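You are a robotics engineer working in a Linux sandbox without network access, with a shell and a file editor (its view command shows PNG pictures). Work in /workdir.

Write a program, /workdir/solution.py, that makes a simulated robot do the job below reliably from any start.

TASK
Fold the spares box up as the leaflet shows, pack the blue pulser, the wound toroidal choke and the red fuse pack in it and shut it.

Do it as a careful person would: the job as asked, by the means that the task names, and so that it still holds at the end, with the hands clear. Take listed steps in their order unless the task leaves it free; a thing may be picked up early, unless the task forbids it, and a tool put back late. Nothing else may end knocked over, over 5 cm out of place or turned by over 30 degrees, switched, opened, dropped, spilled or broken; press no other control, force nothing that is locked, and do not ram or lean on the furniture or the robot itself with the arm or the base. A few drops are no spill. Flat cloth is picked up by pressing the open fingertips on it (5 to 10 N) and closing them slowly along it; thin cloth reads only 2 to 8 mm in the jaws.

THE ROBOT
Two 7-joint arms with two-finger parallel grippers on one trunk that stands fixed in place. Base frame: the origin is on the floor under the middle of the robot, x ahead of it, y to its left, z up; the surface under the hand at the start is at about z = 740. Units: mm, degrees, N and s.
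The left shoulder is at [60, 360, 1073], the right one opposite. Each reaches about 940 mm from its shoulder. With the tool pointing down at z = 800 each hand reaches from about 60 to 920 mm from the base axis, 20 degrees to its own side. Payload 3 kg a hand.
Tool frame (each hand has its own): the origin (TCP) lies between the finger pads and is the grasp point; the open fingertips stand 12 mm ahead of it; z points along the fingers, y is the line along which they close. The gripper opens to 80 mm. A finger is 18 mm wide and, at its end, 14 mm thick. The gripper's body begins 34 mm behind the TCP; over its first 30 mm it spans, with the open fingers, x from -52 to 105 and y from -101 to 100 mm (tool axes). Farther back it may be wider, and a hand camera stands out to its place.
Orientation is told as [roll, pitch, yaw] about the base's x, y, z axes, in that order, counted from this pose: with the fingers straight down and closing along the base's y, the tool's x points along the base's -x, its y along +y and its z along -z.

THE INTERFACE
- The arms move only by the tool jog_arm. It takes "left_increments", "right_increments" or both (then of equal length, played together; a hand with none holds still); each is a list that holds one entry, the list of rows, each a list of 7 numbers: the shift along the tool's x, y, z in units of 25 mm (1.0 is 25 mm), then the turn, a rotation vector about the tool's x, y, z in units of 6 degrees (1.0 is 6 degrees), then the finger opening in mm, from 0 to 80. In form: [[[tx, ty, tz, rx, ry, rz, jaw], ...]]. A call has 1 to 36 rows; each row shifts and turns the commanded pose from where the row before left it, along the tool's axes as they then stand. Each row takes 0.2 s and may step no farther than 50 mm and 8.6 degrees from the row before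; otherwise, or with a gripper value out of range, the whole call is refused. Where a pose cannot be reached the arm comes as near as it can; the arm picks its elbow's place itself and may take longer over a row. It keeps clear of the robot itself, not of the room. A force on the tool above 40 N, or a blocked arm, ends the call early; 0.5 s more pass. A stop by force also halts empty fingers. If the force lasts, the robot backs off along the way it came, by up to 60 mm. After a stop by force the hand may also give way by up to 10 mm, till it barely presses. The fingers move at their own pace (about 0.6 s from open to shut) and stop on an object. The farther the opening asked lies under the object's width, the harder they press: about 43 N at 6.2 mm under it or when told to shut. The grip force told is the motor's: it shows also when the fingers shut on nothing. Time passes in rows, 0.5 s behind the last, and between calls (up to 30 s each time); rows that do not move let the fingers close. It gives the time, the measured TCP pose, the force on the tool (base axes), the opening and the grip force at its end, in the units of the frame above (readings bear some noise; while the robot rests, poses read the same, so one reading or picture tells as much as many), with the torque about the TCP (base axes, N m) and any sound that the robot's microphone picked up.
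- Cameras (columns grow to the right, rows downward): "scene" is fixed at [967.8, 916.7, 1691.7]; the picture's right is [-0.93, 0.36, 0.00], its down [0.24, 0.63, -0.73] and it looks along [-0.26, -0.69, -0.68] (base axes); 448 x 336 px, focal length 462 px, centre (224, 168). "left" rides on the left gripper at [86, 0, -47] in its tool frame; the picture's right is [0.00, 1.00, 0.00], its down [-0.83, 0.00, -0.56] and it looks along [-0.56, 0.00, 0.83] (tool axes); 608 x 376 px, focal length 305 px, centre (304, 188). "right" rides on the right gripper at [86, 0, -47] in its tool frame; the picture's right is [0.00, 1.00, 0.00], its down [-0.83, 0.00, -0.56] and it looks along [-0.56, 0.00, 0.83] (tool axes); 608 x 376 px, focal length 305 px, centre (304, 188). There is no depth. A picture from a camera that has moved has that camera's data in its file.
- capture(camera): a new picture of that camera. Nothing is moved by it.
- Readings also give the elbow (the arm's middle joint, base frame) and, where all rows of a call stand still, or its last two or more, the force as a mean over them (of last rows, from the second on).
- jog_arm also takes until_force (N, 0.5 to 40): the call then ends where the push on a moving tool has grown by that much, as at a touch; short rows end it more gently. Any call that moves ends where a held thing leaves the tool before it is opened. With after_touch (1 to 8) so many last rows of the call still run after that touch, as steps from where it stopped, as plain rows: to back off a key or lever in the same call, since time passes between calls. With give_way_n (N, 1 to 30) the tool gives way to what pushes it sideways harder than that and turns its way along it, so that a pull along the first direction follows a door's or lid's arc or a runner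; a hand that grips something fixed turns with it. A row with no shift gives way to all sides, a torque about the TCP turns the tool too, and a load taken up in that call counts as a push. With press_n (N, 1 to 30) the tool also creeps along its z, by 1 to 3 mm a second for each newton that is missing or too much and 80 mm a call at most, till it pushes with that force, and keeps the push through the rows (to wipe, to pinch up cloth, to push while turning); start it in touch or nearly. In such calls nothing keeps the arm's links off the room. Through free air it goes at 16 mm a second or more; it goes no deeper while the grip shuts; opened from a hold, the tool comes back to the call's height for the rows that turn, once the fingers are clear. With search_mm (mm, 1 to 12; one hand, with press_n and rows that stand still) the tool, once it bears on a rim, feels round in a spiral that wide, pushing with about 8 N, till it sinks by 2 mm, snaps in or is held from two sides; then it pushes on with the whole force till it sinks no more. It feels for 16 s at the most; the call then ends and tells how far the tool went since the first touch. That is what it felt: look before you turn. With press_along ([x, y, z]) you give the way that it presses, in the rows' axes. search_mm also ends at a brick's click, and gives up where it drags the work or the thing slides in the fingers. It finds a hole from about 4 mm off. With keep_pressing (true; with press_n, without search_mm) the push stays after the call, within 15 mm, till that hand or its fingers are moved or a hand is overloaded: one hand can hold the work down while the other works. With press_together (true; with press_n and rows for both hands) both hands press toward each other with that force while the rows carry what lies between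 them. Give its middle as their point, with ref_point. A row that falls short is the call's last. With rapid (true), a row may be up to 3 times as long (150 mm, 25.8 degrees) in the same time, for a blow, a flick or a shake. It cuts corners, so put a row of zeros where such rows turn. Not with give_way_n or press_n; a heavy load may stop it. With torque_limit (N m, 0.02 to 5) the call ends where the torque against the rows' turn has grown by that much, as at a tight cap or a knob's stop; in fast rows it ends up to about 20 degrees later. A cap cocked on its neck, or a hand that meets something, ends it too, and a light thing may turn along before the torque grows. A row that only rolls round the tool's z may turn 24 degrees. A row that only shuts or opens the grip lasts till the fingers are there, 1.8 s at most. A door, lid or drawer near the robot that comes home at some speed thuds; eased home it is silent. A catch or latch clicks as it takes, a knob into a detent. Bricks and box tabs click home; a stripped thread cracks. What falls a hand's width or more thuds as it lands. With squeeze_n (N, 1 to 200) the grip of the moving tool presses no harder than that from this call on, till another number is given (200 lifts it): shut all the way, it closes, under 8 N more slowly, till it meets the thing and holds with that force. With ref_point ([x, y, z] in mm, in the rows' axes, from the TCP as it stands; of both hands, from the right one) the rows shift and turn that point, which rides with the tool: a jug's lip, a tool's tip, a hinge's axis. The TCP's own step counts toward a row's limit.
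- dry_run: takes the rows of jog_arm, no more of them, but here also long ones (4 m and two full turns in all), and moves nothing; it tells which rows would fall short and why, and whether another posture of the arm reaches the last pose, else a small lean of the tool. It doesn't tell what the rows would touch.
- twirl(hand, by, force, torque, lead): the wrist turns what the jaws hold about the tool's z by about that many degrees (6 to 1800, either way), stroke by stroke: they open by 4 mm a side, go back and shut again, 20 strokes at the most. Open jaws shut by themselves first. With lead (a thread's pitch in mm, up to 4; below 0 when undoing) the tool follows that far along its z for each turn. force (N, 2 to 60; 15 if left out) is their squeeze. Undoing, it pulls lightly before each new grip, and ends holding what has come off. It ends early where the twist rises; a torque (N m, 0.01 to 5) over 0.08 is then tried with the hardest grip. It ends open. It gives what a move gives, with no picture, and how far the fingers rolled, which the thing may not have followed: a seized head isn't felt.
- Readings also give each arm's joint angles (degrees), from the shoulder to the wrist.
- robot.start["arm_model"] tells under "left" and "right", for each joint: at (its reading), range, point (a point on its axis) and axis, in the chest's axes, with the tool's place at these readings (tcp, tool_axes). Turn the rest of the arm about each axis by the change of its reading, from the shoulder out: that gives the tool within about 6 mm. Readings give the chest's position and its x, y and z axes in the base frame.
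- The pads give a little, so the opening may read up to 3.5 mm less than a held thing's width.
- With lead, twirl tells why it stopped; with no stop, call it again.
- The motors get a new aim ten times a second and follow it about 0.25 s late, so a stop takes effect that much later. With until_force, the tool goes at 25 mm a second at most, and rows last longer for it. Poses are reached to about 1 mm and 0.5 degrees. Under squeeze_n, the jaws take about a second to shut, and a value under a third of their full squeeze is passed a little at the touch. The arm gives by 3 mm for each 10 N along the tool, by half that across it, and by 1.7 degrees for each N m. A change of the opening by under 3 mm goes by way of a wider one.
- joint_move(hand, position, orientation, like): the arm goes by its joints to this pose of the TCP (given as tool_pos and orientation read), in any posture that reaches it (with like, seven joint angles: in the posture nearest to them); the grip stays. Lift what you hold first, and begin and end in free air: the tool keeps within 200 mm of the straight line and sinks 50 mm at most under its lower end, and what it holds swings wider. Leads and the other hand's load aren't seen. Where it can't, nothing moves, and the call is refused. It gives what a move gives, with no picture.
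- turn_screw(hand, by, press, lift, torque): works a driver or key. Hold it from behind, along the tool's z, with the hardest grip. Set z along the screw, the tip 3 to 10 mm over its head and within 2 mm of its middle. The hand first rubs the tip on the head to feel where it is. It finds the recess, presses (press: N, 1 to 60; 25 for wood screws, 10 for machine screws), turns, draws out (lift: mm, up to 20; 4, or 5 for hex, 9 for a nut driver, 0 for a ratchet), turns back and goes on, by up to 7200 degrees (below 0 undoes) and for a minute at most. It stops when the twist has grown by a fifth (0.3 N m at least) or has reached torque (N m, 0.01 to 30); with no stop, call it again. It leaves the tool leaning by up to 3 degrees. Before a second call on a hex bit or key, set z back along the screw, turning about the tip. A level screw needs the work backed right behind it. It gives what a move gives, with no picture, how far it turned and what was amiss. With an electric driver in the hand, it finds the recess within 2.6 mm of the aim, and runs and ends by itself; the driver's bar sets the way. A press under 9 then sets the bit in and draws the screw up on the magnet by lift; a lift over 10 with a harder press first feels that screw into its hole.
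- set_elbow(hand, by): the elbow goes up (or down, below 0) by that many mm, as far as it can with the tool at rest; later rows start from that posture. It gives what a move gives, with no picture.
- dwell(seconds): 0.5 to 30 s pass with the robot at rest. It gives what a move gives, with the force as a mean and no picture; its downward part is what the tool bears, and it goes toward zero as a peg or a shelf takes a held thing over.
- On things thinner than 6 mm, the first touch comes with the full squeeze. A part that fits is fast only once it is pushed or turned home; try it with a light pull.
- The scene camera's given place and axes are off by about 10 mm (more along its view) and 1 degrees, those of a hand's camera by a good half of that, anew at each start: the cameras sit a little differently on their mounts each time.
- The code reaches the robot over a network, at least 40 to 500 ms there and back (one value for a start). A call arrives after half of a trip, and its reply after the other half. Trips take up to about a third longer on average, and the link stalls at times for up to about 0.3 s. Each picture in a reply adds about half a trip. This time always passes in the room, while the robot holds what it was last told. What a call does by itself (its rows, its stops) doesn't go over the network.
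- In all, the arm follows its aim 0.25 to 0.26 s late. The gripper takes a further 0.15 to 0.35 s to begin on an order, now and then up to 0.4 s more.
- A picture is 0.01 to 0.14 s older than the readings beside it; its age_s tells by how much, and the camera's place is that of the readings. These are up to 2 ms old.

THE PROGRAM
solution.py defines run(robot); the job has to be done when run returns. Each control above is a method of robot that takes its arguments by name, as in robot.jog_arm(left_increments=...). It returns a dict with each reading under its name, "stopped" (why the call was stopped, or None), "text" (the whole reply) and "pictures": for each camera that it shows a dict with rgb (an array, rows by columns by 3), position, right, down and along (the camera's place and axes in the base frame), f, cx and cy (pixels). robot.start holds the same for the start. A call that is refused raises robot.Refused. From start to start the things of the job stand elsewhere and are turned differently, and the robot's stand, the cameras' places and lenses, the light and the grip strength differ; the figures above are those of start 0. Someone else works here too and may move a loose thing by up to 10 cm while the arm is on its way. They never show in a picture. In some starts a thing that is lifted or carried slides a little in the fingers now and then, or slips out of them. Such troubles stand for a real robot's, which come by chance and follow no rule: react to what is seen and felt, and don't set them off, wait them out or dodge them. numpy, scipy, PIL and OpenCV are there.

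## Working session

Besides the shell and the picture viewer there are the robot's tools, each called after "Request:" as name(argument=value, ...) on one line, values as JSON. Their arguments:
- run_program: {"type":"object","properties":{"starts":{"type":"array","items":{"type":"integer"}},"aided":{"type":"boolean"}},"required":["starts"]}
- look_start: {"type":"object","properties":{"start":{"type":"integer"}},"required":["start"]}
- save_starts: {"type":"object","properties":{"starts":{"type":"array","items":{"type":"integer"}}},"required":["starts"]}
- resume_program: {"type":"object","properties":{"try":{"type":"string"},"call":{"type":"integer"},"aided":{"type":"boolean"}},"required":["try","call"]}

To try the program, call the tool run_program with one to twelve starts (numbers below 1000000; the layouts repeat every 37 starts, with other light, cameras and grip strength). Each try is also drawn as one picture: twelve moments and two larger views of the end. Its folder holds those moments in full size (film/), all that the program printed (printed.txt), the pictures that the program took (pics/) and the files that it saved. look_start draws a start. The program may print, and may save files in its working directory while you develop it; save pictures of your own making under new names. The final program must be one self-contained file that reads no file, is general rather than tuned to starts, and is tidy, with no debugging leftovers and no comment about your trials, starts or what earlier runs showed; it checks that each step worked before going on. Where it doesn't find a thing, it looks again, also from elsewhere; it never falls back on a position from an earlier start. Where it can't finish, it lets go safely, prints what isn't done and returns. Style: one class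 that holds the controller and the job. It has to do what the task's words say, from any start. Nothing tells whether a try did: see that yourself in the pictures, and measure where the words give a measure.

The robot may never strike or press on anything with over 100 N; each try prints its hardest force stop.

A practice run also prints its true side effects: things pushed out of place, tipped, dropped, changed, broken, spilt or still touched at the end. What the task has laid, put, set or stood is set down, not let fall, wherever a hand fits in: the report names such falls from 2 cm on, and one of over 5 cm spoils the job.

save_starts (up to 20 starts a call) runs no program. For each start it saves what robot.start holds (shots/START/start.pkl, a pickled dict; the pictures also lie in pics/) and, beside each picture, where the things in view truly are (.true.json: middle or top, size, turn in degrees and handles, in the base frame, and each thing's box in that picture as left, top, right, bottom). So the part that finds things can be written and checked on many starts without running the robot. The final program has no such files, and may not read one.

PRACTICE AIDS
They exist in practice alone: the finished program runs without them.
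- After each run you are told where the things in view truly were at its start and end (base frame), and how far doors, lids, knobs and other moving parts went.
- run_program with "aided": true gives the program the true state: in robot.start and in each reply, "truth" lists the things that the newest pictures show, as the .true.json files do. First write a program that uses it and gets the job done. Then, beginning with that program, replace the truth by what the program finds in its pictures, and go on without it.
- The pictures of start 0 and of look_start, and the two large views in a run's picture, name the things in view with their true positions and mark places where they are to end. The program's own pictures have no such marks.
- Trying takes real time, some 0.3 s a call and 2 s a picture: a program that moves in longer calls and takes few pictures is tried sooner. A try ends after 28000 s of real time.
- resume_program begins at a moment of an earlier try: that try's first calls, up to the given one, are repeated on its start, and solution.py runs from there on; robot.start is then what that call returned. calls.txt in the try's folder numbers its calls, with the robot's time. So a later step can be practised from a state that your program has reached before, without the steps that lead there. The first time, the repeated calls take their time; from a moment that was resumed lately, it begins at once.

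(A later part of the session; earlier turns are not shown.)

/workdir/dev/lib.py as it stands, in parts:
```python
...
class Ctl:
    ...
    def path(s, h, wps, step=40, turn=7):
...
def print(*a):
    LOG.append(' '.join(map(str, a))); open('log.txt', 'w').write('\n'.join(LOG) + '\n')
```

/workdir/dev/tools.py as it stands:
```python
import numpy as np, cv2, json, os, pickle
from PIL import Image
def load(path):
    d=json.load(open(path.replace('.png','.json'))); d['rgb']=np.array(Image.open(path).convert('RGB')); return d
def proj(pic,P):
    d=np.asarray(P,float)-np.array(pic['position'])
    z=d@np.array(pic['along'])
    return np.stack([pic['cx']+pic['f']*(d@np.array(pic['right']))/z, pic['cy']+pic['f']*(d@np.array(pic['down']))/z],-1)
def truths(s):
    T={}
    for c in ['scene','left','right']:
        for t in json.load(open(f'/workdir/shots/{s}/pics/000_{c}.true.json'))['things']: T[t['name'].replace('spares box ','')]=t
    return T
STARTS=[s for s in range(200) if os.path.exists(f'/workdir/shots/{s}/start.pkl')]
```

View /workdir/start0/pics/000_scene.png

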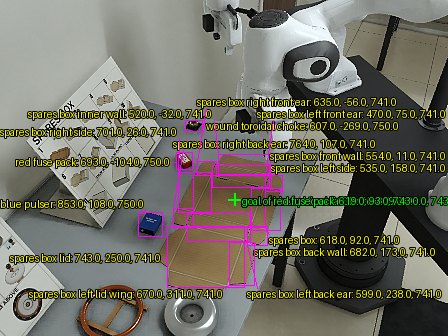

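```bash
cd /workdir && cat > dev/lay.py <<'E'
from tools import *
for s in STARTS:
    if s>36 and s!=44: continue
    T=truths(s); b=T['spares box']; c=np.array(b['centre'][:2]); a=np.radians(b['yaw'])
    R=np.array([[np.cos(a),-np.sin(a)],[np.sin(a),np.cos(a)]])
    o=f"{s:2d} c={c.round().astype(int).tolist()} yaw={b['yaw']:.0f}"
    fl=c+R@[0,315]; o+=f" flap={fl.round().astype(int).tolist()}"
    for k in T:
        if k in('blue pulser','wound toroidal choke','red fuse pack'):
            p=R.T@(np.array(T[k]['centre'][:2])-c); o+=f" {k[0]}{p.round().astype(int).tolist()}"
    print(o.replace(', ',','))
print(sorted({k for s in STARTS for k in truths(s)}))
T=truths(0)
for k in ['spares box','lid','blue pulser']: print(T[k])
E
cd dev && python3 lay.py; ls /workdir/pics
```

```text
 0 c=[618,92] yaw=-38 flap=[812,340] b[175,157] w[214,-291] r[180,-108]
 1 c=[553,31] yaw=-91 flap=[868,26] b[210,223] w[273,-101] r[230,93]
 2 c=[456,159] yaw=-43 flap=[671,389] b[204,431] w[223,-87] r[202,1]
 3 c=[572,82] yaw=-59 flap=[842,244] b[158,268] w[179,129] r[198,-188]
 4 c=[505,-14] yaw=-90 flap=[820,-14] b[181,51] w[181,147] r[213,-140]
 5 c=[511,4] yaw=-66 flap=[799,132] b[241,258] w[200,129] r[204,-160]
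 6 c=[543,48] yaw=-58 flap=[810,215] b[162,287] w[202,-45] r[208,137]
 8 c=[548,30] yaw=-43 flap=[763,260] b[181,353] w[229,66] r[207,-74]
 9 c=[583,85] yaw=-36 flap=[768,340] b[205,289] w[183,-33] r[160,-226]
10 c=[465,26] yaw=-86 flap=[779,48] b[194,325] w[315,342] r[196,104]
11 c=[593,61] yaw=-19 flap=[696,359] b[223,219] w[107,-230] r[213,33]
12 c=[555,99] yaw=-55 flap=[813,280] b[175,199] w[270,-132] r[202,-33]
13 c=[489,21] yaw=-77 flap=[796,92] b[302,323] w[231,32] r[121,-197]
14 c=[489,-16] yaw=-71 flap=[787,87] b[268,296] w[184,111] r[178,-75]
15 c=[566,-26] yaw=-110 flap=[862,-134] b[132,327] w[185,121] r[236,-15]
16 c=[505,-58] yaw=-69 flap=[799,55] b[392,259] w[178,140] r[212,-20]
17 c=[503,60] yaw=-24 flap=[631,348] b[298,387] w[234,88] r[205,-209]
18 c=[608,199] yaw=-48 flap=[842,410] b[203,9] w[196,-114] r[373,-134]
19 c=[517,-79] yaw=-102 flap=[825,-144] b[119,424] w[165,269] r[225,-145]
20 c=[504,-36] yaw=-112 flap=[796,-154] b[18,349] w[146,148] r[198,10]
21 c=[513,12] yaw=-72 flap=[813,109] b[246,111] w[191,0] r[202,-92]
22 c=[417,5] yaw=-65 flap=[702,138] b[407,270] w[216,71] r[127,-195]
23 c=[525,0] yaw=-70 flap=[821,108] b[221,-2] w[176,267] r[230,-96]
24 c=[611,152] yaw=-62 flap=[889,300] b[190,108] w[352,-22] r[252,14]
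25 c=[541,-37] yaw=-80 flap=[851,18] b[202,196] w[179,109] r[192,-316]
26 c=[500,29] yaw=-80 flap=[810,84] b[326,226] w[202,25] r[198,-157]
27 c=[665,41] yaw=84 flap=[352,74] b[-160,-193] w[-249,36] r[-237,160]
28 c=[538,7] yaw=-75 flap=[842,89] b[192,274] w[39,-239] r[112,-256]
29 c=[605,80] yaw=-15 flap=[687,384] b[243,13] w[191,-68] r[-82,-242]
30 c=[506,39] yaw=-77 flap=[813,110] b[14,361] w[180,127] r[264,0]
31 c=[417,-20] yaw=-66 flap=[705,108] b[258,335] w[199,120] r[181,-32]
32 c=[547,3] yaw=-16 flap=[634,306] b[172,-88] w[206,178] r[81,-248]
33 c=[404,2] yaw=-67 flap=[694,125] b[313,335] w[220,132] r[224,32]
34 c=[578,49] yaw=-32 flap=[745,316] b[174,5] w[207,93] r[102,-239]
35 c=[564,-86] yaw=68 flap=[272,32] b[-54,-277] w[-196,115] r[-187,0]
36 c=[588,109] yaw=-45 flap=[811,332] b[264,143] w[228,-25] r[185,-141]
44 c=[473,16] yaw=-102 flap=[781,-49] b[76,439] w[194,171] r[262,-41]
['back wall', 'blue pulser', 'front wall', 'inner wall', 'inside', 'leaflet', 'left back ear', 'left front ear', 'left lid wing', 'left side', 'lid', 'lid flap', 'red fuse pack', 'right back ear', 'right front ear', 'right lid wing', 'right side', 'small toroid', 'spares box', 'wall top', 'wound toroidal choke']
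{'name': 'spares box', 'centre': [618.0, 92.0, 741.0], 'size': [163.0, 158.0, 3.0], 'yaw': -38.0, 'tilt': 0, 'foot_top_z': [740.0, 743.0], 'box': [422, 39, 596, 197]}
{'name': 'spares box lid', 'centre': [743.0, 250.0, 741.0], 'moves': 'turns', 'axis': [0.78, -0.62, 0.0], 'pivot': [697.0, 192.0, 741.0], 'now': 0.0, 'shut_open': [90.0, 0.0], 'box': [507, 142, 608, 250]}
{'name': 'blue pulser', 'centre': [853.0, 108.0, 750.0], 'size': [46.0, 55.0, 21.0], 'yaw': -40.0, 'tilt': 0, 'foot_top_z': [740.0, 761.0], 'box': [448, 237, 491, 272]}
a.png
all.png
s0_left.png
s0_right.png
s0_scene.png
```

View /workdir/pics/s0_scene.png

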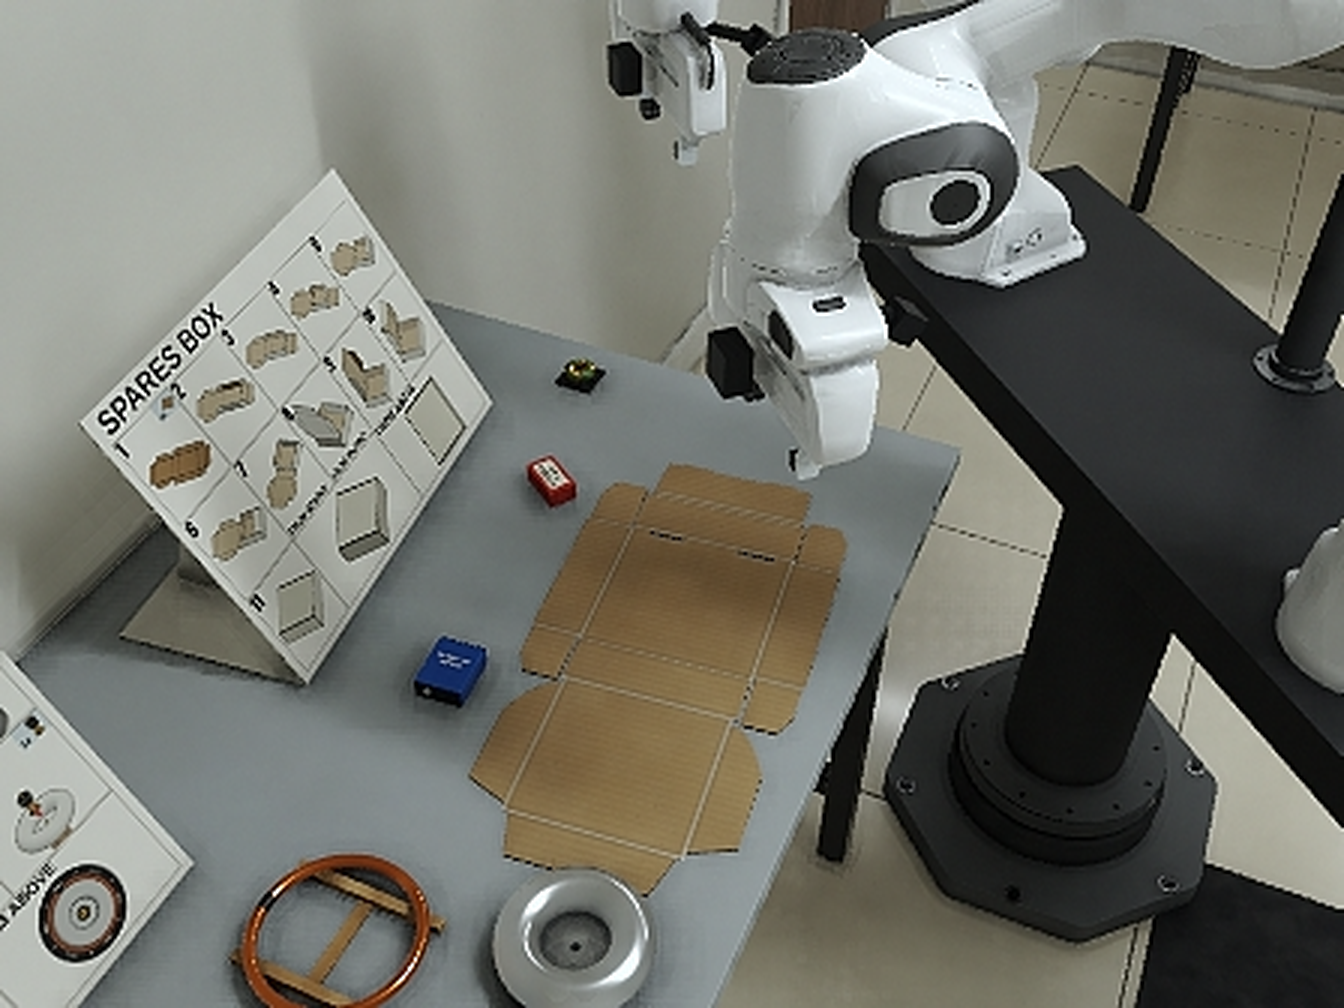

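```bash
cd /workdir && ls runs && ls runs/015*/ && cat > /tmp/t.py <<'E'
import sys; sys.path.insert(0,'/workdir/dev')
from tools import *
T=truths(4)
for k in T: print({a:b for a,b in T[k].items() if a!='box'})
import pickle
d=pickle.load(open('/workdir/shots/4/start.pkl','rb'))
print(d['arm_model'])
E
python3 /tmp/t.py; nproc; free -g; python3 -c "import mujoco" 
```

```text
003_start4
004_start4
005_start4
006_start4
007_start4
008_start4
009_start4
010_start4
011_start4
012_start4
013_start4
014_start4
015_start4
calls.txt
film
film.png
log.txt
pics
printed.txt
solution.py
{'name': 'spares box', 'centre': [505.0, -14.0, 741.0], 'size': [163.0, 158.0, 3.0], 'yaw': -90.0, 'tilt': 0, 'foot_top_z': [740.0, 743.0]}
{'name': 'blue pulser', 'centre': [556.0, -195.0, 750.0], 'size': [46.0, 55.0, 21.0], 'yaw': -71.0, 'tilt': 0, 'foot_top_z': [740.0, 761.0]}
{'name': 'spares box inside', 'top': [507.0, -14.0, 743.0], 'size': [136.0, 121.0], 'yaw': -90.0}
{'name': 'wound toroidal choke', 'centre': [652.0, -195.0, 750.0], 'size': [42.0, 42.0, 20.0], 'yaw': 15.0, 'tilt': 0, 'foot_top_z': [740.0, 760.0]}
{'name': 'red fuse pack', 'centre': [365.0, -227.0, 750.0], 'size': [52.0, 30.0, 20.0], 'yaw': -136.0, 'tilt': 0, 'foot_top_z': [740.0, 760.0]}
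{'name': 'leaflet', 'centre': [515.0, -393.0, 873.0], 'size': [420.0, 193.0, 265.0], 'yaw': 176.0, 'tilt': 0, 'foot_top_z': [740.0, 1005.0]}
{'name': 'spares box left side', 'centre': [506.0, 92.0, 741.0], 'moves': 'turns', 'axis': [1.0, -0.01, 0.0], 'pivot': [506.0, 67.0, 741.0], 'now': 0.0, 'shut_open': [90.0, 0.0]}
{'name': 'spares box front wall', 'centre': [402.0, -13.0, 741.0], 'moves': 'turns', 'axis': [0.01, 1.0, 0.0], 'pivot': [426.0, -14.0, 741.0], 'now': -0.0, 'shut_open': [90.0, 0.0]}
{'name': 'spares box left front ear', 'centre': [401.0, 92.0, 741.0], 'handles': [[378.0, 82.0, 741.0]], 'moves': 'turns', 'axis': [0.01, 1.0, 0.0], 'pivot': [430.0, 93.0, 741.0], 'now': -0.0, 'shut_open': [90.0, 0.0]}
{'name': 'spares box wall top', 'centre': [375.0, -13.0, 741.0], 'moves': 'turns', 'axis': [0.01, 1.0, 0.0], 'pivot': [378.0, -13.0, 741.0], 'now': -0.0, 'shut_open': [90.0, 0.0]}
{'name': 'spares box back wall', 'centre': [609.0, -15.0, 741.0], 'moves': 'turns', 'axis': [-0.01, -1.0, 0.0], 'pivot': [584.0, -15.0, 741.0], 'now': -0.0, 'shut_open': [90.0, 0.0]}
{'name': 'spares box left back ear', 'centre': [609.0, 91.0, 741.0], 'handles': [[629.0, 81.0, 741.0]], 'moves': 'turns', 'axis': [-0.01, -1.0, 0.0], 'pivot': [582.0, 92.0, 741.0], 'now': 0.0, 'shut_open': [90.0, 0.0]}
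{'name': 'spares box inner wall', 'centre': [348.0, -13.0, 741.0], 'handles': [[332.0, -13.0, 741.0]], 'moves': 'turns', 'axis': [0.01, 1.0, 0.0], 'pivot': [371.0, -13.0, 741.0], 'now': 0.0, 'shut_open': [90.0, 0.0]}
{'name': 'spares box right side', 'centre': [505.0, -120.0, 741.0], 'moves': 'turns', 'axis': [-1.0, 0.01, 0.0], 'pivot': [505.0, -96.0, 741.0], 'now': 0.0, 'shut_open': [90.0, 0.0]}
{'name': 'spares box right front ear', 'centre': [400.0, -119.0, 741.0], 'handles': [[377.0, -115.0, 741.0]], 'moves': 'turns', 'axis': [0.01, 1.0, 0.0], 'pivot': [429.0, -120.0, 741.0], 'now': -0.0, 'shut_open': [90.0, 0.0]}
{'name': 'spares box right back ear', 'centre': [607.0, -120.0, 741.0], 'handles': [[628.0, -116.0, 741.0]], 'moves': 'turns', 'axis': [-0.01, -1.0, 0.0], 'pivot': [580.0, -121.0, 741.0], 'now': 0.0, 'shut_open': [90.0, 0.0]}
{'left': {'at': [26.05, 1.32, 11.43, 125.74, -0.37, 52.98, 37.73], 'range': [[-164.0, 164.0], [-99.0, 99.0], [-164.0, 164.0], [6.0, 174.0], [-164.0, 164.0], [-33.0, 179.0], [-209.0, 119.0]], 'point': [[60.0, 360.0, 0.0], [60.0, 360.0, 0.0], [66.5, 356.8, 315.9], [132.0, 306.6, 314.1], [414.2, 89.2, 148.6], [414.2, 89.2, 148.6], [483.9, 35.5, 41.6]], 'axis': [[0.0, 0.0, -1.0], [0.4392, 0.8984, 0.0], [-0.0207, 0.0101, -0.9997], [0.6085, 0.7936, -0.0046], [-0.6318, 0.4879, 0.6022], [0.6116, 0.7912, 0.0006], [-0.0003, -0.0006, 1.0]], 'slides': [False, False, False, False, False, False, False], 'tcp': [483.9, 35.5, -58.4], 'tool_axes': [[-1.0, -0.0004, -0.0003], [-0.0004, 1.0, 0.0006], [0.0003, 0.0006, -1.0]]}, 'right': {'at': [-0.19, -32.23, 0.61, 152.46, 0.38, 59.77, 0.14], 'range': [[-164.0, 164.0], [-99.0, 99.0], [-164.0, 164.0], [6.0, 174.0], [-164.0, 164.0], [-33.0, 179.0], [-209.0, 119.0]], 'point': [[60.0, -360.0, 0.0], [60.0, -360.0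, 0.0], [-108.5, -359.4, 267.3], [-38.7, -358.8, 311.3], [334.6, -357.3, 189.2], [334.6, -357.3, 189.2], [422.6, -357.1, 82.2]], 'axis': [[0.0, 0.0, 1.0], [0.0033, 1.0, 0.0], [-0.5333, 0.0018, 0.8459], [-0.0057, 1.0, -0.0057], [0.864, 0.0021, -0.5036], [-0.0024, 1.0, 0.0], [-0.0001, 0.0, -1.0]], 'slides': [False, False, False, False, False, False, False], 'tcp': [422.5, -357.1, -17.8], 'tool_axes': [[-1.0, 0.0, 0.0001], [0.0, 1.0, 0.0], [-0.0001, 0.0, -1.0]]}}
2
               total        used        free      shared  buff/cache   available
Mem:               3           0           3           0           0           3
Swap:              0           0           0
```

```bash
cd /workdir && python3 -m pip list 2>/dev/null | head -50; which gcc g++ cc
```

```text
which: no gcc in (/usr/local/sbin:/usr/local/bin:/usr/sbin:/usr/bin:/sbin:/bin)
which: no g++ in (/usr/local/sbin:/usr/local/bin:/usr/sbin:/usr/bin:/sbin:/bin)
which: no cc in (/usr/local/sbin:/usr/local/bin:/usr/sbin:/usr/bin:/sbin:/bin)
```

```bash
cd /workdir && cat > dev/lib2.py <<'E'
import numpy as np, cv2
from scipy.spatial.transform import Rotation as Rot
np.set_printoptions(precision=1, suppress=True, linewidth=200)
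HANDS = ('left', 'right')
MID = {'left': 97., 'right': 263.}
def rz(a): return Rot.from_euler('z', a, degrees=True).as_matrix()
def V(*a): return np.array(a, float)
def axes(q):
    return Rot.from_rotvec([-q[5], q[4], 0], degrees=True).as_matrix() @ rz(q[3]) @ np.diag([1., -1, -1])
def near(a, mid): return (a - mid + 180) % 360 - 180 + mid
SHORT = {'left side': 'LS', 'right side': 'RS', 'left front ear': 'LF', 'right front ear': 'RF', 'left back ear': 'LB', 'right back ear': 'RB', 'front wall': 'FW', 'wall top': 'WT', 'inner wall': 'IW', 'back wall': 'BW', 'lid': 'LID', 'left lid wing': 'LW', 'right lid wing': 'RW', 'lid flap': 'FL'}
class Exp:
    """pose q = tip xyz, camera azimuth, lean x, lean y, jaw"""
    def __init__(s, robot, C=None, yaw=None):
        s.r = robot; s.last = robot.start; s.n = 0; s.strict = True; s.seen = {}; s.T = {}
        s.q = {h: s.meas(h) for h in HANDS}
        s.truth()
        if C is None: s.frame()
        else: s.C = V(*C, 740); s.yaw = yaw; s.B = rz(yaw)
    def meas(s, h):
        R = Rot.from_euler('xyz', s.last[h + '_orientation'], degrees=True).as_matrix() @ np.diag([-1., 1, -1])
        up = -R[:, 2]; n = np.hypot(*up[:2]); lean = up[:2] / max(n, 1e-9) * np.degrees(np.arctan2(n, up[2]))
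        x = Rot.from_rotvec([lean[1], -lean[0], 0], degrees=True).apply(R[:, 0])
        return V(*(s.last[h + '_tool_pos'] + 12 * R[:, 2]), near(np.degrees(np.arctan2(x[1], x[0])), MID[h]), *lean, np.clip(s.last[h + '_width'], 0, 80))
    def truth(s, res=None):
        s.T.update({t['name'].replace('spares box ', ''): t for t in (res or s.last).get('truth', [])}); return s.T
    def ang(s, k): return s.T[{v: a for a, v in SHORT.items()}[k]]['now']
    def frame(s):
        b = s.T['spares box']; s.C = V(*b['centre'][:2], 740); s.yaw = b['yaw']; s.B = rz(s.yaw)
    def local(s, q): return V(*(s.B.T @ (q[:3] - s.C)), q[3] - s.yaw, *(s.B[:2, :2].T @ q[4:6]), q[6])
    def world(s, h, q): return V(*(s.B @ q[:3] + s.C), near(q[3] + s.yaw, MID[h]), *(s.B[:2, :2] @ q[4:6]), q[6])
    def path(s, h, wps, step, turn):
        q = s.q[h]; out = []
        for w in wps:
            l = s.local(q)
            for i, k in enumerate(('x', 'y', 'z', 'az', 'lx', 'ly', 'j')):
                if w.get(k) is not None: l[i] = w[k]
            if w.get('pad') is not None:
                y = axes(l)[:, 1]; l[:3] -= y * np.sign(y[:2] @ w['pad']) * l[6] / 2
            t = s.world(h, l)
            n = max(w.get('n', 1), int(np.ceil(max(np.linalg.norm((t - q)[:3]) / step, np.linalg.norm((t - q)[3:6]) / turn) - 1e-6)))
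            for i in range(1, n + 1):
                a = q + (t - q) * i / n
                if not w.get('slowjaw'): a[6] = t[6]
                out.append(a)
            q = t
        return out
    def move(s, left=None, right=None, step=40, turn=8, tag='', quiet=False, **kw):
        Ps = {h: s.path(h, w, step, turn) for h, w in (('left', left), ('right', right)) if w}
        n = max(len(v) for v in Ps.values())
        for h in Ps: Ps[h] += [Ps[h][-1]] * (n - len(Ps[h]))
        for a in range(0, n, 36):
            args = {}
            for h in Ps:
                rows = []
                for q in Ps[h][a:a + 36]:
                    R, Q = axes(s.q[h]), axes(q)
                    d = q[:3] - 12 * Q[:, 2] - s.q[h][:3] + 12 * R[:, 2]
                    rows.append([*map(float, R.T @ d / 25), *map(float, Rot.from_matrix(R.T @ Q).as_rotvec(degrees=True) / 6), float(q[6])])
                    s.q[h] = q
                args[h + '_increments'] = [rows]
            s.last = s.r.jog_arm(**args, **kw); s.n += 1; s.truth()
            if not quiet or s.last['stopped'] or 'reach' in s.last['text']: s.log(tag, Ps)
            if s.last['stopped']:
                for h in (HANDS if 'measured one' in s.last['stopped'] else Ps): s.q[h] = V(*s.meas(h)[:6], s.q[h][6])
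                if 'until_force' not in kw and s.strict: raise SystemExit
                break
        return s.last
    def F(s, h): return s.B.T @ s.last[h + '_force']
    def state(s, full=False):
        T = s.T; b = T.get('spares box'); now = {}
        if b: now['box'] = f"{(s.B.T @ (np.array(b['centre']) - s.C)).round().astype(int)}{b['yaw']:.0f}t{b['tilt']:.0f}"
        now.update({v: f"{T[k]['now'] + 0:.0f}".replace('-0', '0') for k, v in SHORT.items() if k in T})
        out = ' '.join(f'{k}={v}' for k, v in now.items() if v != ('0' if full else s.seen.get(k, '0'))); s.seen = now
        return out
    def log(s, tag, hs=HANDS):
        L = s.last; t = f"#{s.n} {tag} t{L['time_s']:.0f}"
        for h in hs:
            m = s.local(s.meas(h))
            t += f" {h[0].upper()}{m[:3]} F{s.F(h).round().astype(int)} w{L[h + '_width']:.0f}"
        t += ' | ' + s.state()
        for l in L['text'].split('\n'):
            if not l.startswith(('time_s', 'left_', 'right_', 'chest', 'left joints', 'right joints', 'stops so')): t += " // " + (l[:14] + " touch" if "as much as was asked" in l else l[:170])
        print(t)
    def look(s, cam='scene'):
        res = s.r.capture(camera=cam); s.n += 1; s.truth(res); print(f'#{s.n} look', cam, s.state(True)); return res
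def P(x=None, y=None, z=None, **k): return dict(x=x, y=y, z=z, **k)
def cosd(a): return np.cos(np.radians(a))
def sind(a): return np.sin(np.radians(a))
LOG = []
def print(*a):
    LOG.append(' '.join(map(str, a))); open('log.txt', 'w').write('\n'.join(LOG) + '\n')
E
cat > dev/e7.py <<'E'
def run(robot):
    c = Exp(robot, (505.3, -14.2), -90.4)
    H = {-1: 'left', 1: 'right'}
    def mv(s, w, **k): return c.move(**{H[s]: w}, **k)
    c.move(left=[P(-170, 60, 250), P(az=90, j=50)], right=[P(150, -60, 250, az=-90, j=50)])
    for s in (-1, 1):
        Y = -s * 55; pad = (s, 0)
        c.move(**{H[-s]: [P(z=70, n=2), P(-s * 45, -Y, 70, lx=0, ly=s * 8, j=10, n=4), P(z=15, n=3), P(z=-4, n=6)],
                  H[s]: [P(z=70, n=2), P(s * 136, Y, 70, lx=s * 5, ly=0, j=50, pad=pad, n=4), P(s * 136, Y, 12, pad=pad, n=3)]})
        r = 48.3
        def arc(a, d, h=0): return P(s * (81.5 - d + r * cosd(a)), Y, max(1, (r - d) * sind(a) - h), pad=pad)
        mv(s, [P(s * 135, Y, 3, pad=pad, n=3), P(s * 135, Y, 1, pad=pad, n=2)])
        for x in (131, 128, 126): mv(s, [P(s * x, Y, 1, pad=pad, n=2)])
        mv(s, [arc(a, 4 - a / 25) for a in (7, 14, 21)])
        mv(s, [arc(a, 4 - a / 25) for a in (28, 35, 42)])
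        mv(s, [arc(a, 2, (a - 42) / 3) for a in (50, 58, 66, 74, 74, 74)])
        c.look(H[s])
        mv(s, [P(s * 130, Y, 36, pad=pad, n=3)])
    c.move(left=[P(z=100)], right=[P(z=100)])
E
cat dev/lib2.py dev/e7.py > solution.py
```

```text
(no output)
```

Request:
run_program(starts=[4], aided=true)

```text
start 4: the program ran to its end; ended at 38 s after 22 calls; force stops 0; side effects: none; picture: runs/016_start4/film.png
truly, at the start (base frame, mm): spares box middle [505.0, -14.0, 741.0], turned -90.0 degrees; blue pulser middle [556.0, -195.0, 750.0], turned -71.0 degrees; spares box inside top [507.0, -14.0, 743.0], turned -90.0 degrees; wound toroidal choke middle [652.0, -195.0, 750.0], turned 15.0 degrees; red fuse pack middle [365.0, -227.0, 750.0], turned -136.0 degrees; leaflet middle [515.0, -393.0, 873.0], turned 176.0 degrees; spares box left side middle [506.0, 92.0, 741.0], turned to 0.0 degrees (shut 90.0, open 0.0); spares box front wall middle [402.0, -13.0, 741.0], turned to -0.0 degrees (shut 90.0, open 0.0); spares box left front ear middle [401.0, 92.0, 741.0], turned to -0.0 degrees (shut 90.0, open 0.0); spares box wall top middle [375.0, -13.0, 741.0], turned to -0.0 degrees (shut 90.0, open 0.0); spares box back wall middle [609.0, -15.0, 741.0], turned to -0.0 degrees (shut 90.0, open 0.0); spares box left back ear middle [609.0, 91.0, 741.0], turned to 0.0 degrees (shut 90.0, open 0.0); spares box inner wall middle [348.0, -13.0, 741.0], turned to 0.0 degrees (shut 90.0, open 0.0); spares box right side middle [505.0, -120.0, 741.0], turned to 0.0 degrees (shut 90.0, open 0.0); spares box right front ear middle [400.0, -119.0, 741.0], turned to -0.0 degrees (shut 90.0, open 0.0); spares box right back ear middle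 [607.0, -120.0, 741.0], turned to 0.0 degrees (shut 90.0, open 0.0)
truly, at the end (base frame, mm): spares box middle [506.0, -14.0, 741.0], turned -92.0 degrees; blue pulser middle [556.0, -195.0, 750.0], turned -71.0 degrees; spares box inside top [508.0, -14.0, 743.0], turned -92.0 degrees; wound toroidal choke middle [652.0, -195.0, 750.0], turned 15.0 degrees; red fuse pack middle [365.0, -227.0, 750.0], turned -136.0 degrees; spares box right front ear middle [398.0, -116.0, 742.0], turned to 0.0 degrees (shut 90.0, open 0.0); spares box right side middle [503.0, -119.0, 742.0], turned to 0.5 degrees (shut 90.0, open 0.0); spares box back wall middle [609.0, -17.0, 742.0], turned to 0.0 degrees (shut 90.0, open 0.0); spares box left back ear middle [612.0, 89.0, 742.0], turned to 0.1 degrees (shut 90.0, open 0.0); spares box left side middle [509.0, 92.0, 742.0], turned to 0.5 degrees (shut 90.0, open 0.0); spares box front wall middle [403.0, -10.0, 742.0], turned to 0.0 degrees (shut 90.0, open 0.0); spares box wall top middle [375.0, -9.0, 742.0], turned to -0.0 degrees (shut 90.0, open 0.0); spares box lid middle [707.0, -20.0, 742.0], turned to -0.0 degrees (shut 90.0, open 0.0); spares box right back ear middle [605.0, -122.0, 742.0], turned to 0.1 degrees (shut 90.0, open 0.0); spares box left lid wing middle [713.0, 75.0, 742.0], turned to 0.0 degrees (shut 90.0, open 0.0); spares box left front ear middle [404.0, 95.0, 742.0], turned to 0.0 degrees (shut 90.0, open 0.0)
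truly, parts that move: spares box left side turns from 90 (shut) to 0 (open) degrees: 0 at the start, 0 to 0.5 on the way, 0.5 at the end; spares box front wall turns from 90 (shut) to 0 (open) degrees: -0 at the start, -0 to -0 on the way, 0 at the end; spares box left front ear turns from 90 (shut) to 0 (open) degrees: -0 at the start, -0 to -0 on the way, 0 at the end; spares box wall top turns from 90 (shut) to 0 (open) degrees: -0 at the start, -0 to -0 on the way, -0 at the end; spares box back wall turns from 90 (shut) to 0 (open) degrees: -0 at the start, -0 to 0.2 on the way, 0 at the end; spares box left back ear turns from 90 (shut) to 0 (open) degrees: 0 at the start, 0 to 0.1 on the way, 0.1 at the end; spares box inner wall turns from 90 (shut) to 0 (open) degrees: 0 at the start, 0 to 0 on the way, -0 at the end; spares box right side turns from 90 (shut) to 0 (open) degrees: 0 at the start, 0 to 0.5 on the way, 0.5 at the end
```

```bash
cd /workdir && dev/L
```

```text
#1 t6 L[-170.7 59.7 250.3] F[0 0 0] w50 R[148.6 -60.4 249.5] F[-1 1 0] w50 | box=[0 0 1]-90t0
#2 t10 L[-111.7 55.5 13.9] F[-1 0 0] w50 R[44.9 -55.8 4.3] F[6 -4 20] w10 | 
#3 t12 L[-109.2 54.5 3.4] F[0 1 2] w50 | 
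#4 t13 L[-106.9 54.4 3.5] F[-4 0 4] w50 | box=[0 1 1]-90t0
#5 t14 L[-104.2 54.1 3.4] F[-3 -1 1] w50 | 
#6 t15 L[-103.7 54.3 3.4] F[-6 1 1] w51 | 
#7 t17 L[-98.2 54.2 18.3] F[0 0 0] w50 | box=[1 1 1]-91t0
#8 t18 L[-88.4 54.1 32.7] F[0 0 1] w50 | box=[0 1 1]-91t0
#9 t20 L[-67.8 54.7 37.7] F[0 0 0] w50 | 
#10 look left box=[0 1 1]-91t0
#11 t22 L[-105.7 54.6 38.5] F[0 0 0] w50 | 
#12 t25 L[-44.5 55.7 3.9] F[-3 -4 17] w10 R[109.4 -54.3 12.8] F[-1 -1 0] w50 | box=[1 2 1]-91t0
#13 t27 R[109.8 -54. 3.4] F[1 -2 4] w50 | 
#14 t28 R[107. -54.6 3.5] F[1 0 3] w50 | 
#15 t29 R[104.3 -55.3 3.3] F[4 -1 3] w50 | 
#16 t31 R[103. -55.6 3.5] F[7 1 4] w52 | box=[0 2 1]-91t0
#17 t32 R[98. -54.8 18.6] F[0 0 0] w50 | box=[0 2 1]-92t0
#18 t33 R[90.7 -55.1 33.] F[0 -1 1] w50 | 
#19 t35 R[68.8 -55.5 36.] F[0 0 0] w50 | 
#20 look right box=[0 2 1]-92t0
#21 t37 R[104.6 -54.9 38.] F[0 0 0] w50 | 
#22 t38 L[-46. 54.3 101.] F[-1 0 0] w10 R[102.3 -55.5 98.1] F[1 -1 0] w50 | box=[0 1 1]-92t0
```

```bash
cd /workdir && cat > dev/e8.py <<'E'
def run(robot):
    c = Exp(robot, (505.3, -14.2), -90.4)
    def mv(w, **k): return c.move(left=w, quiet=True, **k)
    c.move(left=[P(-170, 0, 250), P(az=180, j=40)], right=[P(100, 0, 250, az=0, j=50)])
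    c.move(right=[P(65, 0, 70, lx=15, j=60, n=4), P(z=15, n=3), P(z=-6, n=7)])
    r = 48.3
    def bite(off, d, z, A, n, pad=None, tag=''):
        def arc(a, d): return P(-(81.5 + off + (r - d) * cosd(a)), 0, z + (r - d) * sind(a), pad=pad)
        mv([P(-134 - off, 0, 12, pad=pad, n=3), P(-134 - off, 0, 3, pad=pad, n=3), dict(arc(0, -3), n=2), dict(arc(0, d), n=4)])
        t = f"{tag} d={d} z={z} A={A} n={n}: {c.local(c.meas('left'))[:3]} F={c.F('left')} w={c.last['left_width']}"
        mv([arc(A * (i + 1) / n, d) for i in range(n)])
        t += f" -> {c.local(c.meas('left'))[:3]} F={c.F('left')} LS={c.ang('LS')}"
        mv([P(-136 - off, 0, 25, pad=pad, n=2)])
        t += f" rest {c.ang('LS')}"
        if c.ang('LS') > 2:
            mv([P(z=45, n=2), P(-100 - off, 0, 45, pad=pad, n=2), P(-120 - off, 0, 10, pad=pad, n=3), P(-120 - off, 0, 2, pad=pad, n=3), P(n=5), P(z=45, n=2), P(-136 - off, 0, 45, pad=pad, n=2)])
            t += f" flat {c.ang('LS')}"
        print(t, c.state())
    mv([P(-143, 0, 30, n=6)])
    for d, z in ((2, .3), (4, .3), (7, .3), (4, -1), (4, 1.2)): bite(9, d, z, 9, 2, tag='x')
    mv([P(-160, 0, 40, n=3), P(az=90, j=30)])
    for lx in (0,):
        mv([P(j=0, n=3)])
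        for d, z in ((2, .3), (4, .3), (7, .3)): bite(14, d, z, 9, 2, tag='back')
    mv([P(-160, 0, 40, n=3), P(az=180, j=40)])
    for lx in (10, 20, -10):
        mv([P(lx=-lx)])
        for d in (3, 6): bite(9, d, .3 + 8 * abs(sind(lx)), 9, 2, tag=f'x tilt {lx}')
    mv([P(lx=0)])
    for d, A, n in ((4, 20, 3), (7, 20, 3), (4, 30, 3), (7, 30, 3), (7, 40, 4), (4, 40, 4)): bite(9, d, .3, A, n, tag='x')
E
cat dev/lib2.py dev/e8.py > solution.py
```

```text
(no output)
```

Request:
run_program(starts=[4], aided=true)

```text
start 4: the program ran to its end; ended at 15 s after 6 calls; force stops 1, the hardest at 40 N; side effects: kitbox is still touched; picture: runs/017_start4/film.png
truly, at the start (base frame, mm): spares box middle [505.0, -14.0, 741.0], turned -90.0 degrees; blue pulser middle [556.0, -195.0, 750.0], turned -71.0 degrees; spares box inside top [507.0, -14.0, 743.0], turned -90.0 degrees; wound toroidal choke middle [652.0, -195.0, 750.0], turned 15.0 degrees; red fuse pack middle [365.0, -227.0, 750.0], turned -136.0 degrees; leaflet middle [515.0, -393.0, 873.0], turned 176.0 degrees; spares box left side middle [506.0, 92.0, 741.0], turned to 0.0 degrees (shut 90.0, open 0.0); spares box front wall middle [402.0, -13.0, 741.0], turned to -0.0 degrees (shut 90.0, open 0.0); spares box left front ear middle [401.0, 92.0, 741.0], turned to -0.0 degrees (shut 90.0, open 0.0); spares box wall top middle [375.0, -13.0, 741.0], turned to -0.0 degrees (shut 90.0, open 0.0); spares box back wall middle [609.0, -15.0, 741.0], turned to -0.0 degrees (shut 90.0, open 0.0); spares box left back ear middle [609.0, 91.0, 741.0], turned to 0.0 degrees (shut 90.0, open 0.0); spares box inner wall middle [348.0, -13.0, 741.0], turned to 0.0 degrees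 (shut 90.0, open 0.0); spares box right side middle [505.0, -120.0, 741.0], turned to 0.0 degrees (shut 90.0, open 0.0); spares box right front ear middle [400.0, -119.0, 741.0], turned to -0.0 degrees (shut 90.0, open 0.0); spares box right back ear middle [607.0, -120.0, 741.0], turned to 0.0 degrees (shut 90.0, open 0.0)
truly, at the end (base frame, mm): spares box middle [506.0, -14.0, 741.0], turned -90.0 degrees; blue pulser middle [556.0, -195.0, 750.0], turned -71.0 degrees; spares box inside top [507.0, -14.0, 743.0], turned -90.0 degrees; wound toroidal choke middle [652.0, -195.0, 750.0], turned 15.0 degrees; spares box left side middle [506.0, 92.0, 742.0], turned to 0.8 degrees (shut 90.0, open 0.0); spares box right side middle [505.0, -120.0, 742.0], turned to 0.5 degrees (shut 90.0, open 0.0); spares box left front ear middle [401.0, 92.0, 742.0], turned to -0.0 degrees (shut 90.0, open 0.0); spares box left back ear middle [609.0, 91.0, 742.0], turned to 0.0 degrees (shut 90.0, open 0.0); spares box right back ear middle [607.0, -120.0, 742.0], turned to 0.1 degrees (shut 90.0, open 0.0); spares box right front ear middle [400.0, -119.0, 742.0], turned to 0.0 degrees (shut 90.0, open 0.0); spares box front wall middle [402.0, -13.0, 742.0], turned to 0.0 degrees (shut 90.0, open 0.0); spares box back wall middle [609.0, -15.0, 741.0], turned to 0.0 degrees (shut 90.0, open 0.0); spares box wall top middle [375.0, -13.0, 742.0], turned to -0.0 degrees (shut 90.0, open 0.0); spares box inner wall middle [348.0, -13.0, 742.0], turned to -0.0 degrees (shut 90.0, open 0.0); spares box right lid wing middle [709.0, -111.0, 741.0], turned to 0.0 degrees (shut 90.0, open 0.0); spares box left lid wing middle [711.0, 80.0, 742.0], turned to -0.0 degrees (shut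 90.0, open 0.0)
truly, parts that move: spares box left side turns from 90 (shut) to 0 (open) degrees: 0 at the start, 0 to 4.2 on the way, 0.8 at the end; spares box front wall turns from 90 (shut) to 0 (open) degrees: -0 at the start, -0 to -0 on the way, 0 at the end; spares box left front ear turns from 90 (shut) to 0 (open) degrees: -0 at the start, -0 to -0 on the way, -0 at the end; spares box wall top turns from 90 (shut) to 0 (open) degrees: -0 at the start, -0 to -0 on the way, -0 at the end; spares box back wall turns from 90 (shut) to 0 (open) degrees: -0 at the start, -0 to 0.2 on the way, 0 at the end; spares box left back ear turns from 90 (shut) to 0 (open) degrees: 0 at the start, 0 to 0 on the way, 0 at the end; spares box inner wall turns from 90 (shut) to 0 (open) degrees: 0 at the start, 0 to 0 on the way, -0 at the end; spares box right side turns from 90 (shut) to 0 (open) degrees: 0 at the start, 0 to 0.5 on the way, 0.5 at the end
```

```bash
cd /workdir && dev/L
```

```text
#1 t4 L[-169.3 0.5 249.9] F[0 0 0] w40 R[101.2 0.1 250.7] F[-1 1 0] w50 | box=[0 0 1]-90t0
#2 t8 R[64.7 0.4 5.1] F[5 -6 25] w60 | box=[0 1 1]-90t0
#6 t15 L[-137.6 -1.2 7.9] F[1 0 1] w40 | box=[0 0 1]-90t0 LS=1 // stopped in row 2 (right hand): the force on the tool passed its limit at 40 N (the readings are from after the stop); the commanded pose is now the measured one
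```

```bash
cd /workdir && python3 - <<'E'
s=open('dev/e8.py').read()
s=s.replace("P(z=-6, n=7)])","P(z=4, n=4)])\n    c.strict = False\n    c.move(right=[P(n=4)], press_n=16, keep_pressing=True); print(c.last['text'][-400:])")
s=s.replace("print(t, c.state())","print(t, c.state(), c.F('right'))\n        if c.F('right')[2] < 8: c.move(right=[P(n=4)], press_n=16, keep_pressing=True)")
open('dev/e8.py','w').write(s)
E
cat dev/lib2.py dev/e8.py > solution.py
```

```text
(no output)
```

Request:
run_program(starts=[4], aided=true)

```text
start 4: the program ran to its end; ended at 150 s after 79 calls; force stops 6, the hardest at 40 N; side effects: kitbox is still touched; picture: runs/018_start4/film.png
truly, at the start (base frame, mm): spares box middle [505.0, -14.0, 741.0], turned -90.0 degrees; blue pulser middle [556.0, -195.0, 750.0], turned -71.0 degrees; spares box inside top [507.0, -14.0, 743.0], turned -90.0 degrees; wound toroidal choke middle [652.0, -195.0, 750.0], turned 15.0 degrees; red fuse pack middle [365.0, -227.0, 750.0], turned -136.0 degrees; leaflet middle [515.0, -393.0, 873.0], turned 176.0 degrees; spares box left side middle [506.0, 92.0, 741.0], turned to 0.0 degrees (shut 90.0, open 0.0); spares box front wall middle [402.0, -13.0, 741.0], turned to -0.0 degrees (shut 90.0, open 0.0); spares box left front ear middle [401.0, 92.0, 741.0], turned to -0.0 degrees (shut 90.0, open 0.0); spares box wall top middle [375.0, -13.0, 741.0], turned to -0.0 degrees (shut 90.0, open 0.0); spares box back wall middle [609.0, -15.0, 741.0], turned to -0.0 degrees (shut 90.0, open 0.0); spares box left back ear middle [609.0, 91.0, 741.0], turned to 0.0 degrees (shut 90.0, open 0.0); spares box inner wall middle [348.0, -13.0, 741.0], turned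 to 0.0 degrees (shut 90.0, open 0.0); spares box right side middle [505.0, -120.0, 741.0], turned to 0.0 degrees (shut 90.0, open 0.0); spares box right front ear middle [400.0, -119.0, 741.0], turned to -0.0 degrees (shut 90.0, open 0.0); spares box right back ear middle [607.0, -120.0, 741.0], turned to 0.0 degrees (shut 90.0, open 0.0)
truly, at the end (base frame, mm): spares box middle [515.0, -17.0, 741.0], turned -90.0 degrees; blue pulser middle [556.0, -195.0, 750.0], turned -71.0 degrees; spares box inside top [517.0, -17.0, 743.0], turned -90.0 degrees; wound toroidal choke middle [652.0, -195.0, 750.0], turned 15.0 degrees; red fuse pack middle [365.0, -227.0, 750.0], turned -136.0 degrees; spares box right side middle [515.0, -123.0, 742.0], turned to 1.4 degrees (shut 90.0, open 0.0); spares box left side middle [515.0, 88.0, 744.0], turned to 5.7 degrees (shut 90.0, open 0.0); spares box right back ear middle [618.0, -123.0, 742.0], turned to 0.3 degrees (shut 90.0, open 0.0); spares box right front ear middle [410.0, -123.0, 742.0], turned to 0.0 degrees (shut 90.0, open 0.0); spares box left front ear middle [410.0, 88.0, 744.0], turned to 0.4 degrees (shut 90.0, open 0.0); spares box front wall middle [412.0, -18.0, 742.0], turned to 0.4 degrees (shut 90.0, open 0.0); spares box back wall middle [618.0, -17.0, 742.0], turned to 0.1 degrees (shut 90.0, open 0.0); spares box left back ear middle [617.0, 88.0, 744.0], turned to 0.2 degrees (shut 90.0, open 0.0); spares box wall top middle [384.0, -18.0, 742.0], turned to -0.1 degrees (shut 90.0, open 0.0); spares box inner wall middle [357.0, -18.0, 742.0], turned to -0.0 degrees (shut 90.0, open 0.0); spares box right lid wing middle [719.0, -113.0, 742.0], turned to 0.3 degrees (shut 90.0, open 0.0)
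truly, parts that move: spares box left side turns from 90 (shut) to 0 (open) degrees: 0 at the start, 0 to 23.2 on the way, 5.7 at the end; spares box front wall turns from 90 (shut) to 0 (open) degrees: -0 at the start, -0 to 0.4 on the way, 0.4 at the end; spares box left front ear turns from 90 (shut) to 0 (open) degrees: -0 at the start, -0.1 to 0.6 on the way, 0.4 at the end; spares box wall top turns from 90 (shut) to 0 (open) degrees: -0 at the start, -0.1 to -0 on the way, -0.1 at the end; spares box back wall turns from 90 (shut) to 0 (open) degrees: -0 at the start, -0 to 1.2 on the way, 0.1 at the end; spares box left back ear turns from 90 (shut) to 0 (open) degrees: 0 at the start, 0 to 0.3 on the way, 0.2 at the end; spares box inner wall turns from 90 (shut) to 0 (open) degrees: 0 at the start, 0 to 0 on the way, -0 at the end; spares box right side turns from 90 (shut) to 0 (open) degrees: 0 at the start, 0 to 3 on the way, 1.4 at the end
```

```bash
cd /workdir && dev/L
```

```text
#1 t4 L[-169.3 0.5 249.9] F[0 0 0] w40 R[101.2 0.1 250.7] F[-1 1 0] w50 | box=[0 0 1]-90t0
#2 t7 R[64.1 -0. 5.5] F[0 0 4] w60 | 
#3 t8 R[63.8 0.5 5.2] F[4 -4 15] w60 | box=[0 1 1]-90t0
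[-4.62, -3.48, 14.48]
right_still pressing with: 16
right_torque: [-0.14, 0.02, 0.01]
right_width: 59.5
right_finger_force: 0.1
right_joint angles: [15.5, 32.3, 16.2, 132.7, 26.5, 9.8, -86.6]
right_elbow: [279.3, -278.5, 1299.1]
right joints allow a turn about the tool's z of: [230.0, -190.0]
chest position: [-0.5, 0.3, 1073.1]
chest axes: [[1.0, 0.0, 0.0004], [0.0, 1.0, 0.0], [-0.0004, 0.0, 1.0]]
x d=2 z=0.3 A=9 n=2: [-138.9 0. 0.2] F=[-6.2 -0.9 5.8] w=39.9 -> [-138.9 -0.4 5.7] F=[-4.7 1.3 -1.1] LS=2.7 rest 1.0 LS=1 RS=1 [3.4 -4.1 15.3]
x d=4 z=0.3 A=9 n=2: [-138.8 0. 0.3] F=[-9.2 -0.8 2.2] w=40.1 -> [-138.5 0.2 6.6] F=[-8.6 -0.7 -1.1] LS=3.1 rest 1.0 box=[0 2 1]-90t0 RS=2 BW=1 [3.1 -2.6 14.8]
x d=7 z=0.3 A=9 n=2: [-137.9 -0.2 0.3] F=[-13.9 0.6 5.2] w=39.9 -> [-136.6 -0.4 5.6] F=[-13.3 0.7 -0.6] LS=3.0 rest 1.0 box=[1 2 1]-90t0 RS=1 BW=0 [4.6 -0.8 14.6]
x d=4 z=-1 A=9 n=2: [-137.9 -0.3 0.3] F=[-5.5 0.8 3.4] w=40.0 -> [-137.4 -0.3 5.4] F=[-7.9 1.6 -0.1] LS=2.3 rest 1.0 [3.8 -0.9 14.6]
x d=4 z=1.2 A=9 n=2: [-137.9 -0.7 0.4] F=[-6.2 0.8 1.1] w=40.1 -> [-137.5 -0.4 6.5] F=[-8.4 0.2 -0.6] LS=2.5 rest 1.0 RS=2 [4.7 -1.6 13.7]
#24 t48 L[-142.5 0.4 12.6] F[1 0 0] w0 | box=[0 1 1]-90t0 RS=1 // stopped in row 2 (right hand): the force on the tool passed its limit at 40 N (the readings are from after the stop); the commanded pose is now the measured one
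back d=2 z=0.3 A=9 n=2: [-142.5 0.3 0.3] F=[-2.3 0.2 -0.3] w=0.0 -> [-142.2 0.2 7.8] F=[-2.8 1.9 -1.3] LS=3.0 rest 1.0 [-0.3 -2.4 7.1]
#25 t50 R[63.7 2. 5.2] F[3 -3 14] w60 | box=[0 2 1]-90t0
#26 t52 L[-147.7 0.7 0.4] F[0 0 0] w6 | box=[3 3 1]-90t0 // stopped in row 9 (left hand): the force on the tool passed its limit at 40 N (the readings are from after the stop); the commanded pose is now the measured one
back d=4 z=0.3 A=9 n=2: [-147.7 0.7 0.4] F=[-0.2 0.4 0.4] w=5.7 -> [-138.6 -0.4 6.8] F=[0.4 -0.1 0.6] LS=0.8 rest 0.8 box=[5 3 1]-90t0 [0.3 -0.4 0.3]
#29 t56 R[63. 3.2 5.1] F[4 -4 17] w60 | box=[4 4 1]-90t0
#32 t61 L[-141.4 0.2 15.1] F[-2 0 1] w0 | // stopped in row 2 (right hand): the force on the tool passed its limit at 40 N (the readings are from after the stop); the commanded pose is now the measured one
back d=7 z=0.3 A=9 n=2: [-139. -0.1 0.4] F=[-7.7 -0.4 0.9] w=0.0 -> [-138.9 -0.1 5.9] F=[-7. 1. -1.] LS=4.5 rest 0.9 [-0.2 -0.3 0.8]
#33 t62 R[62.2 4.3 5.3] F[4 -4 15] w60 | box=[4 5 1]-90t0
x tilt 10 d=3 z=1.6891854213354427 A=9 n=2: [-135.2 0.1 1.8] F=[-2.3 -0.3 1.4] w=40.0 -> [-134. -0.2 9.6] F=[-1. -0.7 0.7] LS=0.9 rest 0.8 box=[3 6 1]-90t0 [2.2 -2.1 15.]
#39 t75 L[-141.3 -0.6 1.9] F[0 0 0] w40 | // stopped in row 9 (left hand): the force on the tool passed its limit at 40 N (the readings are from after the stop); the commanded pose is now the measured one
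x tilt 10 d=6 z=1.6891854213354427 A=9 n=2: [-141.3 -0.6 1.9] F=[-0.3 -0.2 0.4] w=40.0 -> [-131.3 -0.3 8.4] F=[-0.1 0.5 0.] LS=0.8 rest 0.8 [0.3 -1.3 0.9]
#42 t79 R[61. 5.9 5.2] F[4 -4 14] w60 | box=[3 7 1]-90t0
x tilt 20 d=3 z=3.0361611466053495 A=9 n=2: [-136.4 -0.4 3.3] F=[-1.6 -0.6 3.] w=40.3 -> [-135.2 -0.1 10.1] F=[0.6 0.6 -0.2] LS=0.8 rest 0.8 box=[2 7 1]-90t0 [3.8 -1.1 15.4]
x tilt 20 d=6 z=3.0361611466053495 A=9 n=2: [-133.4 -0.3 3.8] F=[0.7 -0.7 -0.3] w=39.9 -> [-132.2 -0.4 10.4] F=[-0.1 0.1 0.4] LS=0.8 rest 0.8 [3.3 -3.2 16.]
x tilt -10 d=3 z=1.6891854213354427 A=9 n=2: [-136.9 -0. 2.1] F=[-4.1 0.5 2.6] w=40.3 -> [-135.5 -0.2 8.8] F=[0.2 0.8 -0.1] LS=0.9 rest 0.9 [2.4 -2.2 15.6]
x tilt -10 d=6 z=1.6891854213354427 A=9 n=2: [-136.5 -1.2 1.8] F=[-10.1 1.5 2.3] w=39.9 -> [-135.7 -1.3 6.4] F=[-9.9 0.7 -0.2] LS=6.2 rest 0.4 box=[3 7 1]-90t0 LS=0 [4. -1.3 15.8]
x d=4 z=0.3 A=20 n=3: [-136.2 -0.3 0.4] F=[-3.3 1.1 1.1] w=40.1 -> [-135.3 -1. 14.5] F=[-5.6 1.5 -1.] LS=7.2 rest 0.4 box=[2 7 1]-90t0 [2.7 -2.1 15.3]
#63 t115 L[-135. 0.4 18.2] F[-1 0 -1] w40 | box=[3 7 1]-90t0 BW=1 // stopped in row 2 (right hand): the force on the tool passed its limit at 40 N (the readings are from after the stop); the commanded pose is now the measured one
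x d=7 z=0.3 A=20 n=3: [-135.9 0.9 0.6] F=[-8.2 1.6 0.1] w=40.2 -> [-134.3 0.8 13.5] F=[-12.3 0.6 -1.1] LS=8.1 rest 0.2 [-0.9 -0.4 1.8]
#64 t117 R[60.8 7.5 5.1] F[3 -2 14] w60 | box=[3 8 1]-90t0
#67 t122 L[-134. -0.9 21.6] F[0 1 0] w40 | box=[4 8 1]-90t0 LF=1 BW=0 // stopped in row 2 (right hand): the force on the tool passed its limit at 40 N (the readings are from after the stop); the commanded pose is now the measured one
x d=4 z=0.3 A=30 n=3: [-136.4 0.9 0.3] F=[-3.6 0.4 5.5] w=40.0 -> [-133.7 -0.4 20.6] F=[-9.4 0.8 -1.3] LS=9.6 rest 0.0 [0.9 -1.5 3.3]
#68 t124 R[60.9 8. 5.1] F[3 -4 14] w60 | box=[3 9 1]-90t0
x d=7 z=0.3 A=30 n=3: [-135. -0.1 0.4] F=[-8.8 -1.7 5.9] w=39.9 -> [-132.1 0.4 19.3] F=[-10.6 1.4 -1.3] LS=10.1 rest 0.1 box=[4 9 1]-90t0 LF=0 [6.1 -2.9 17.]
x d=7 z=0.3 A=40 n=4: [-135. -0.3 0.3] F=[-4.3 -1.3 0.3] w=39.7 -> [-128.8 -0.5 25.2] F=[-11.8 -0.5 0.1] LS=23.2 rest 7.3 flat 5.8 box=[4 10 1]-90t0 LS=6 [5.3 -0.5 14.5]
x d=4 z=0.3 A=40 n=4: [-135.1 0.3 1.1] F=[0.4 0.5 -0.3] w=39.8 -> [-124.6 -0.2 29.1] F=[0.1 -0.3 1.1] LS=5.8 rest 5.8 flat 5.7 box=[3 10 1]-90t0 [5.4 -0.8 14.]
```

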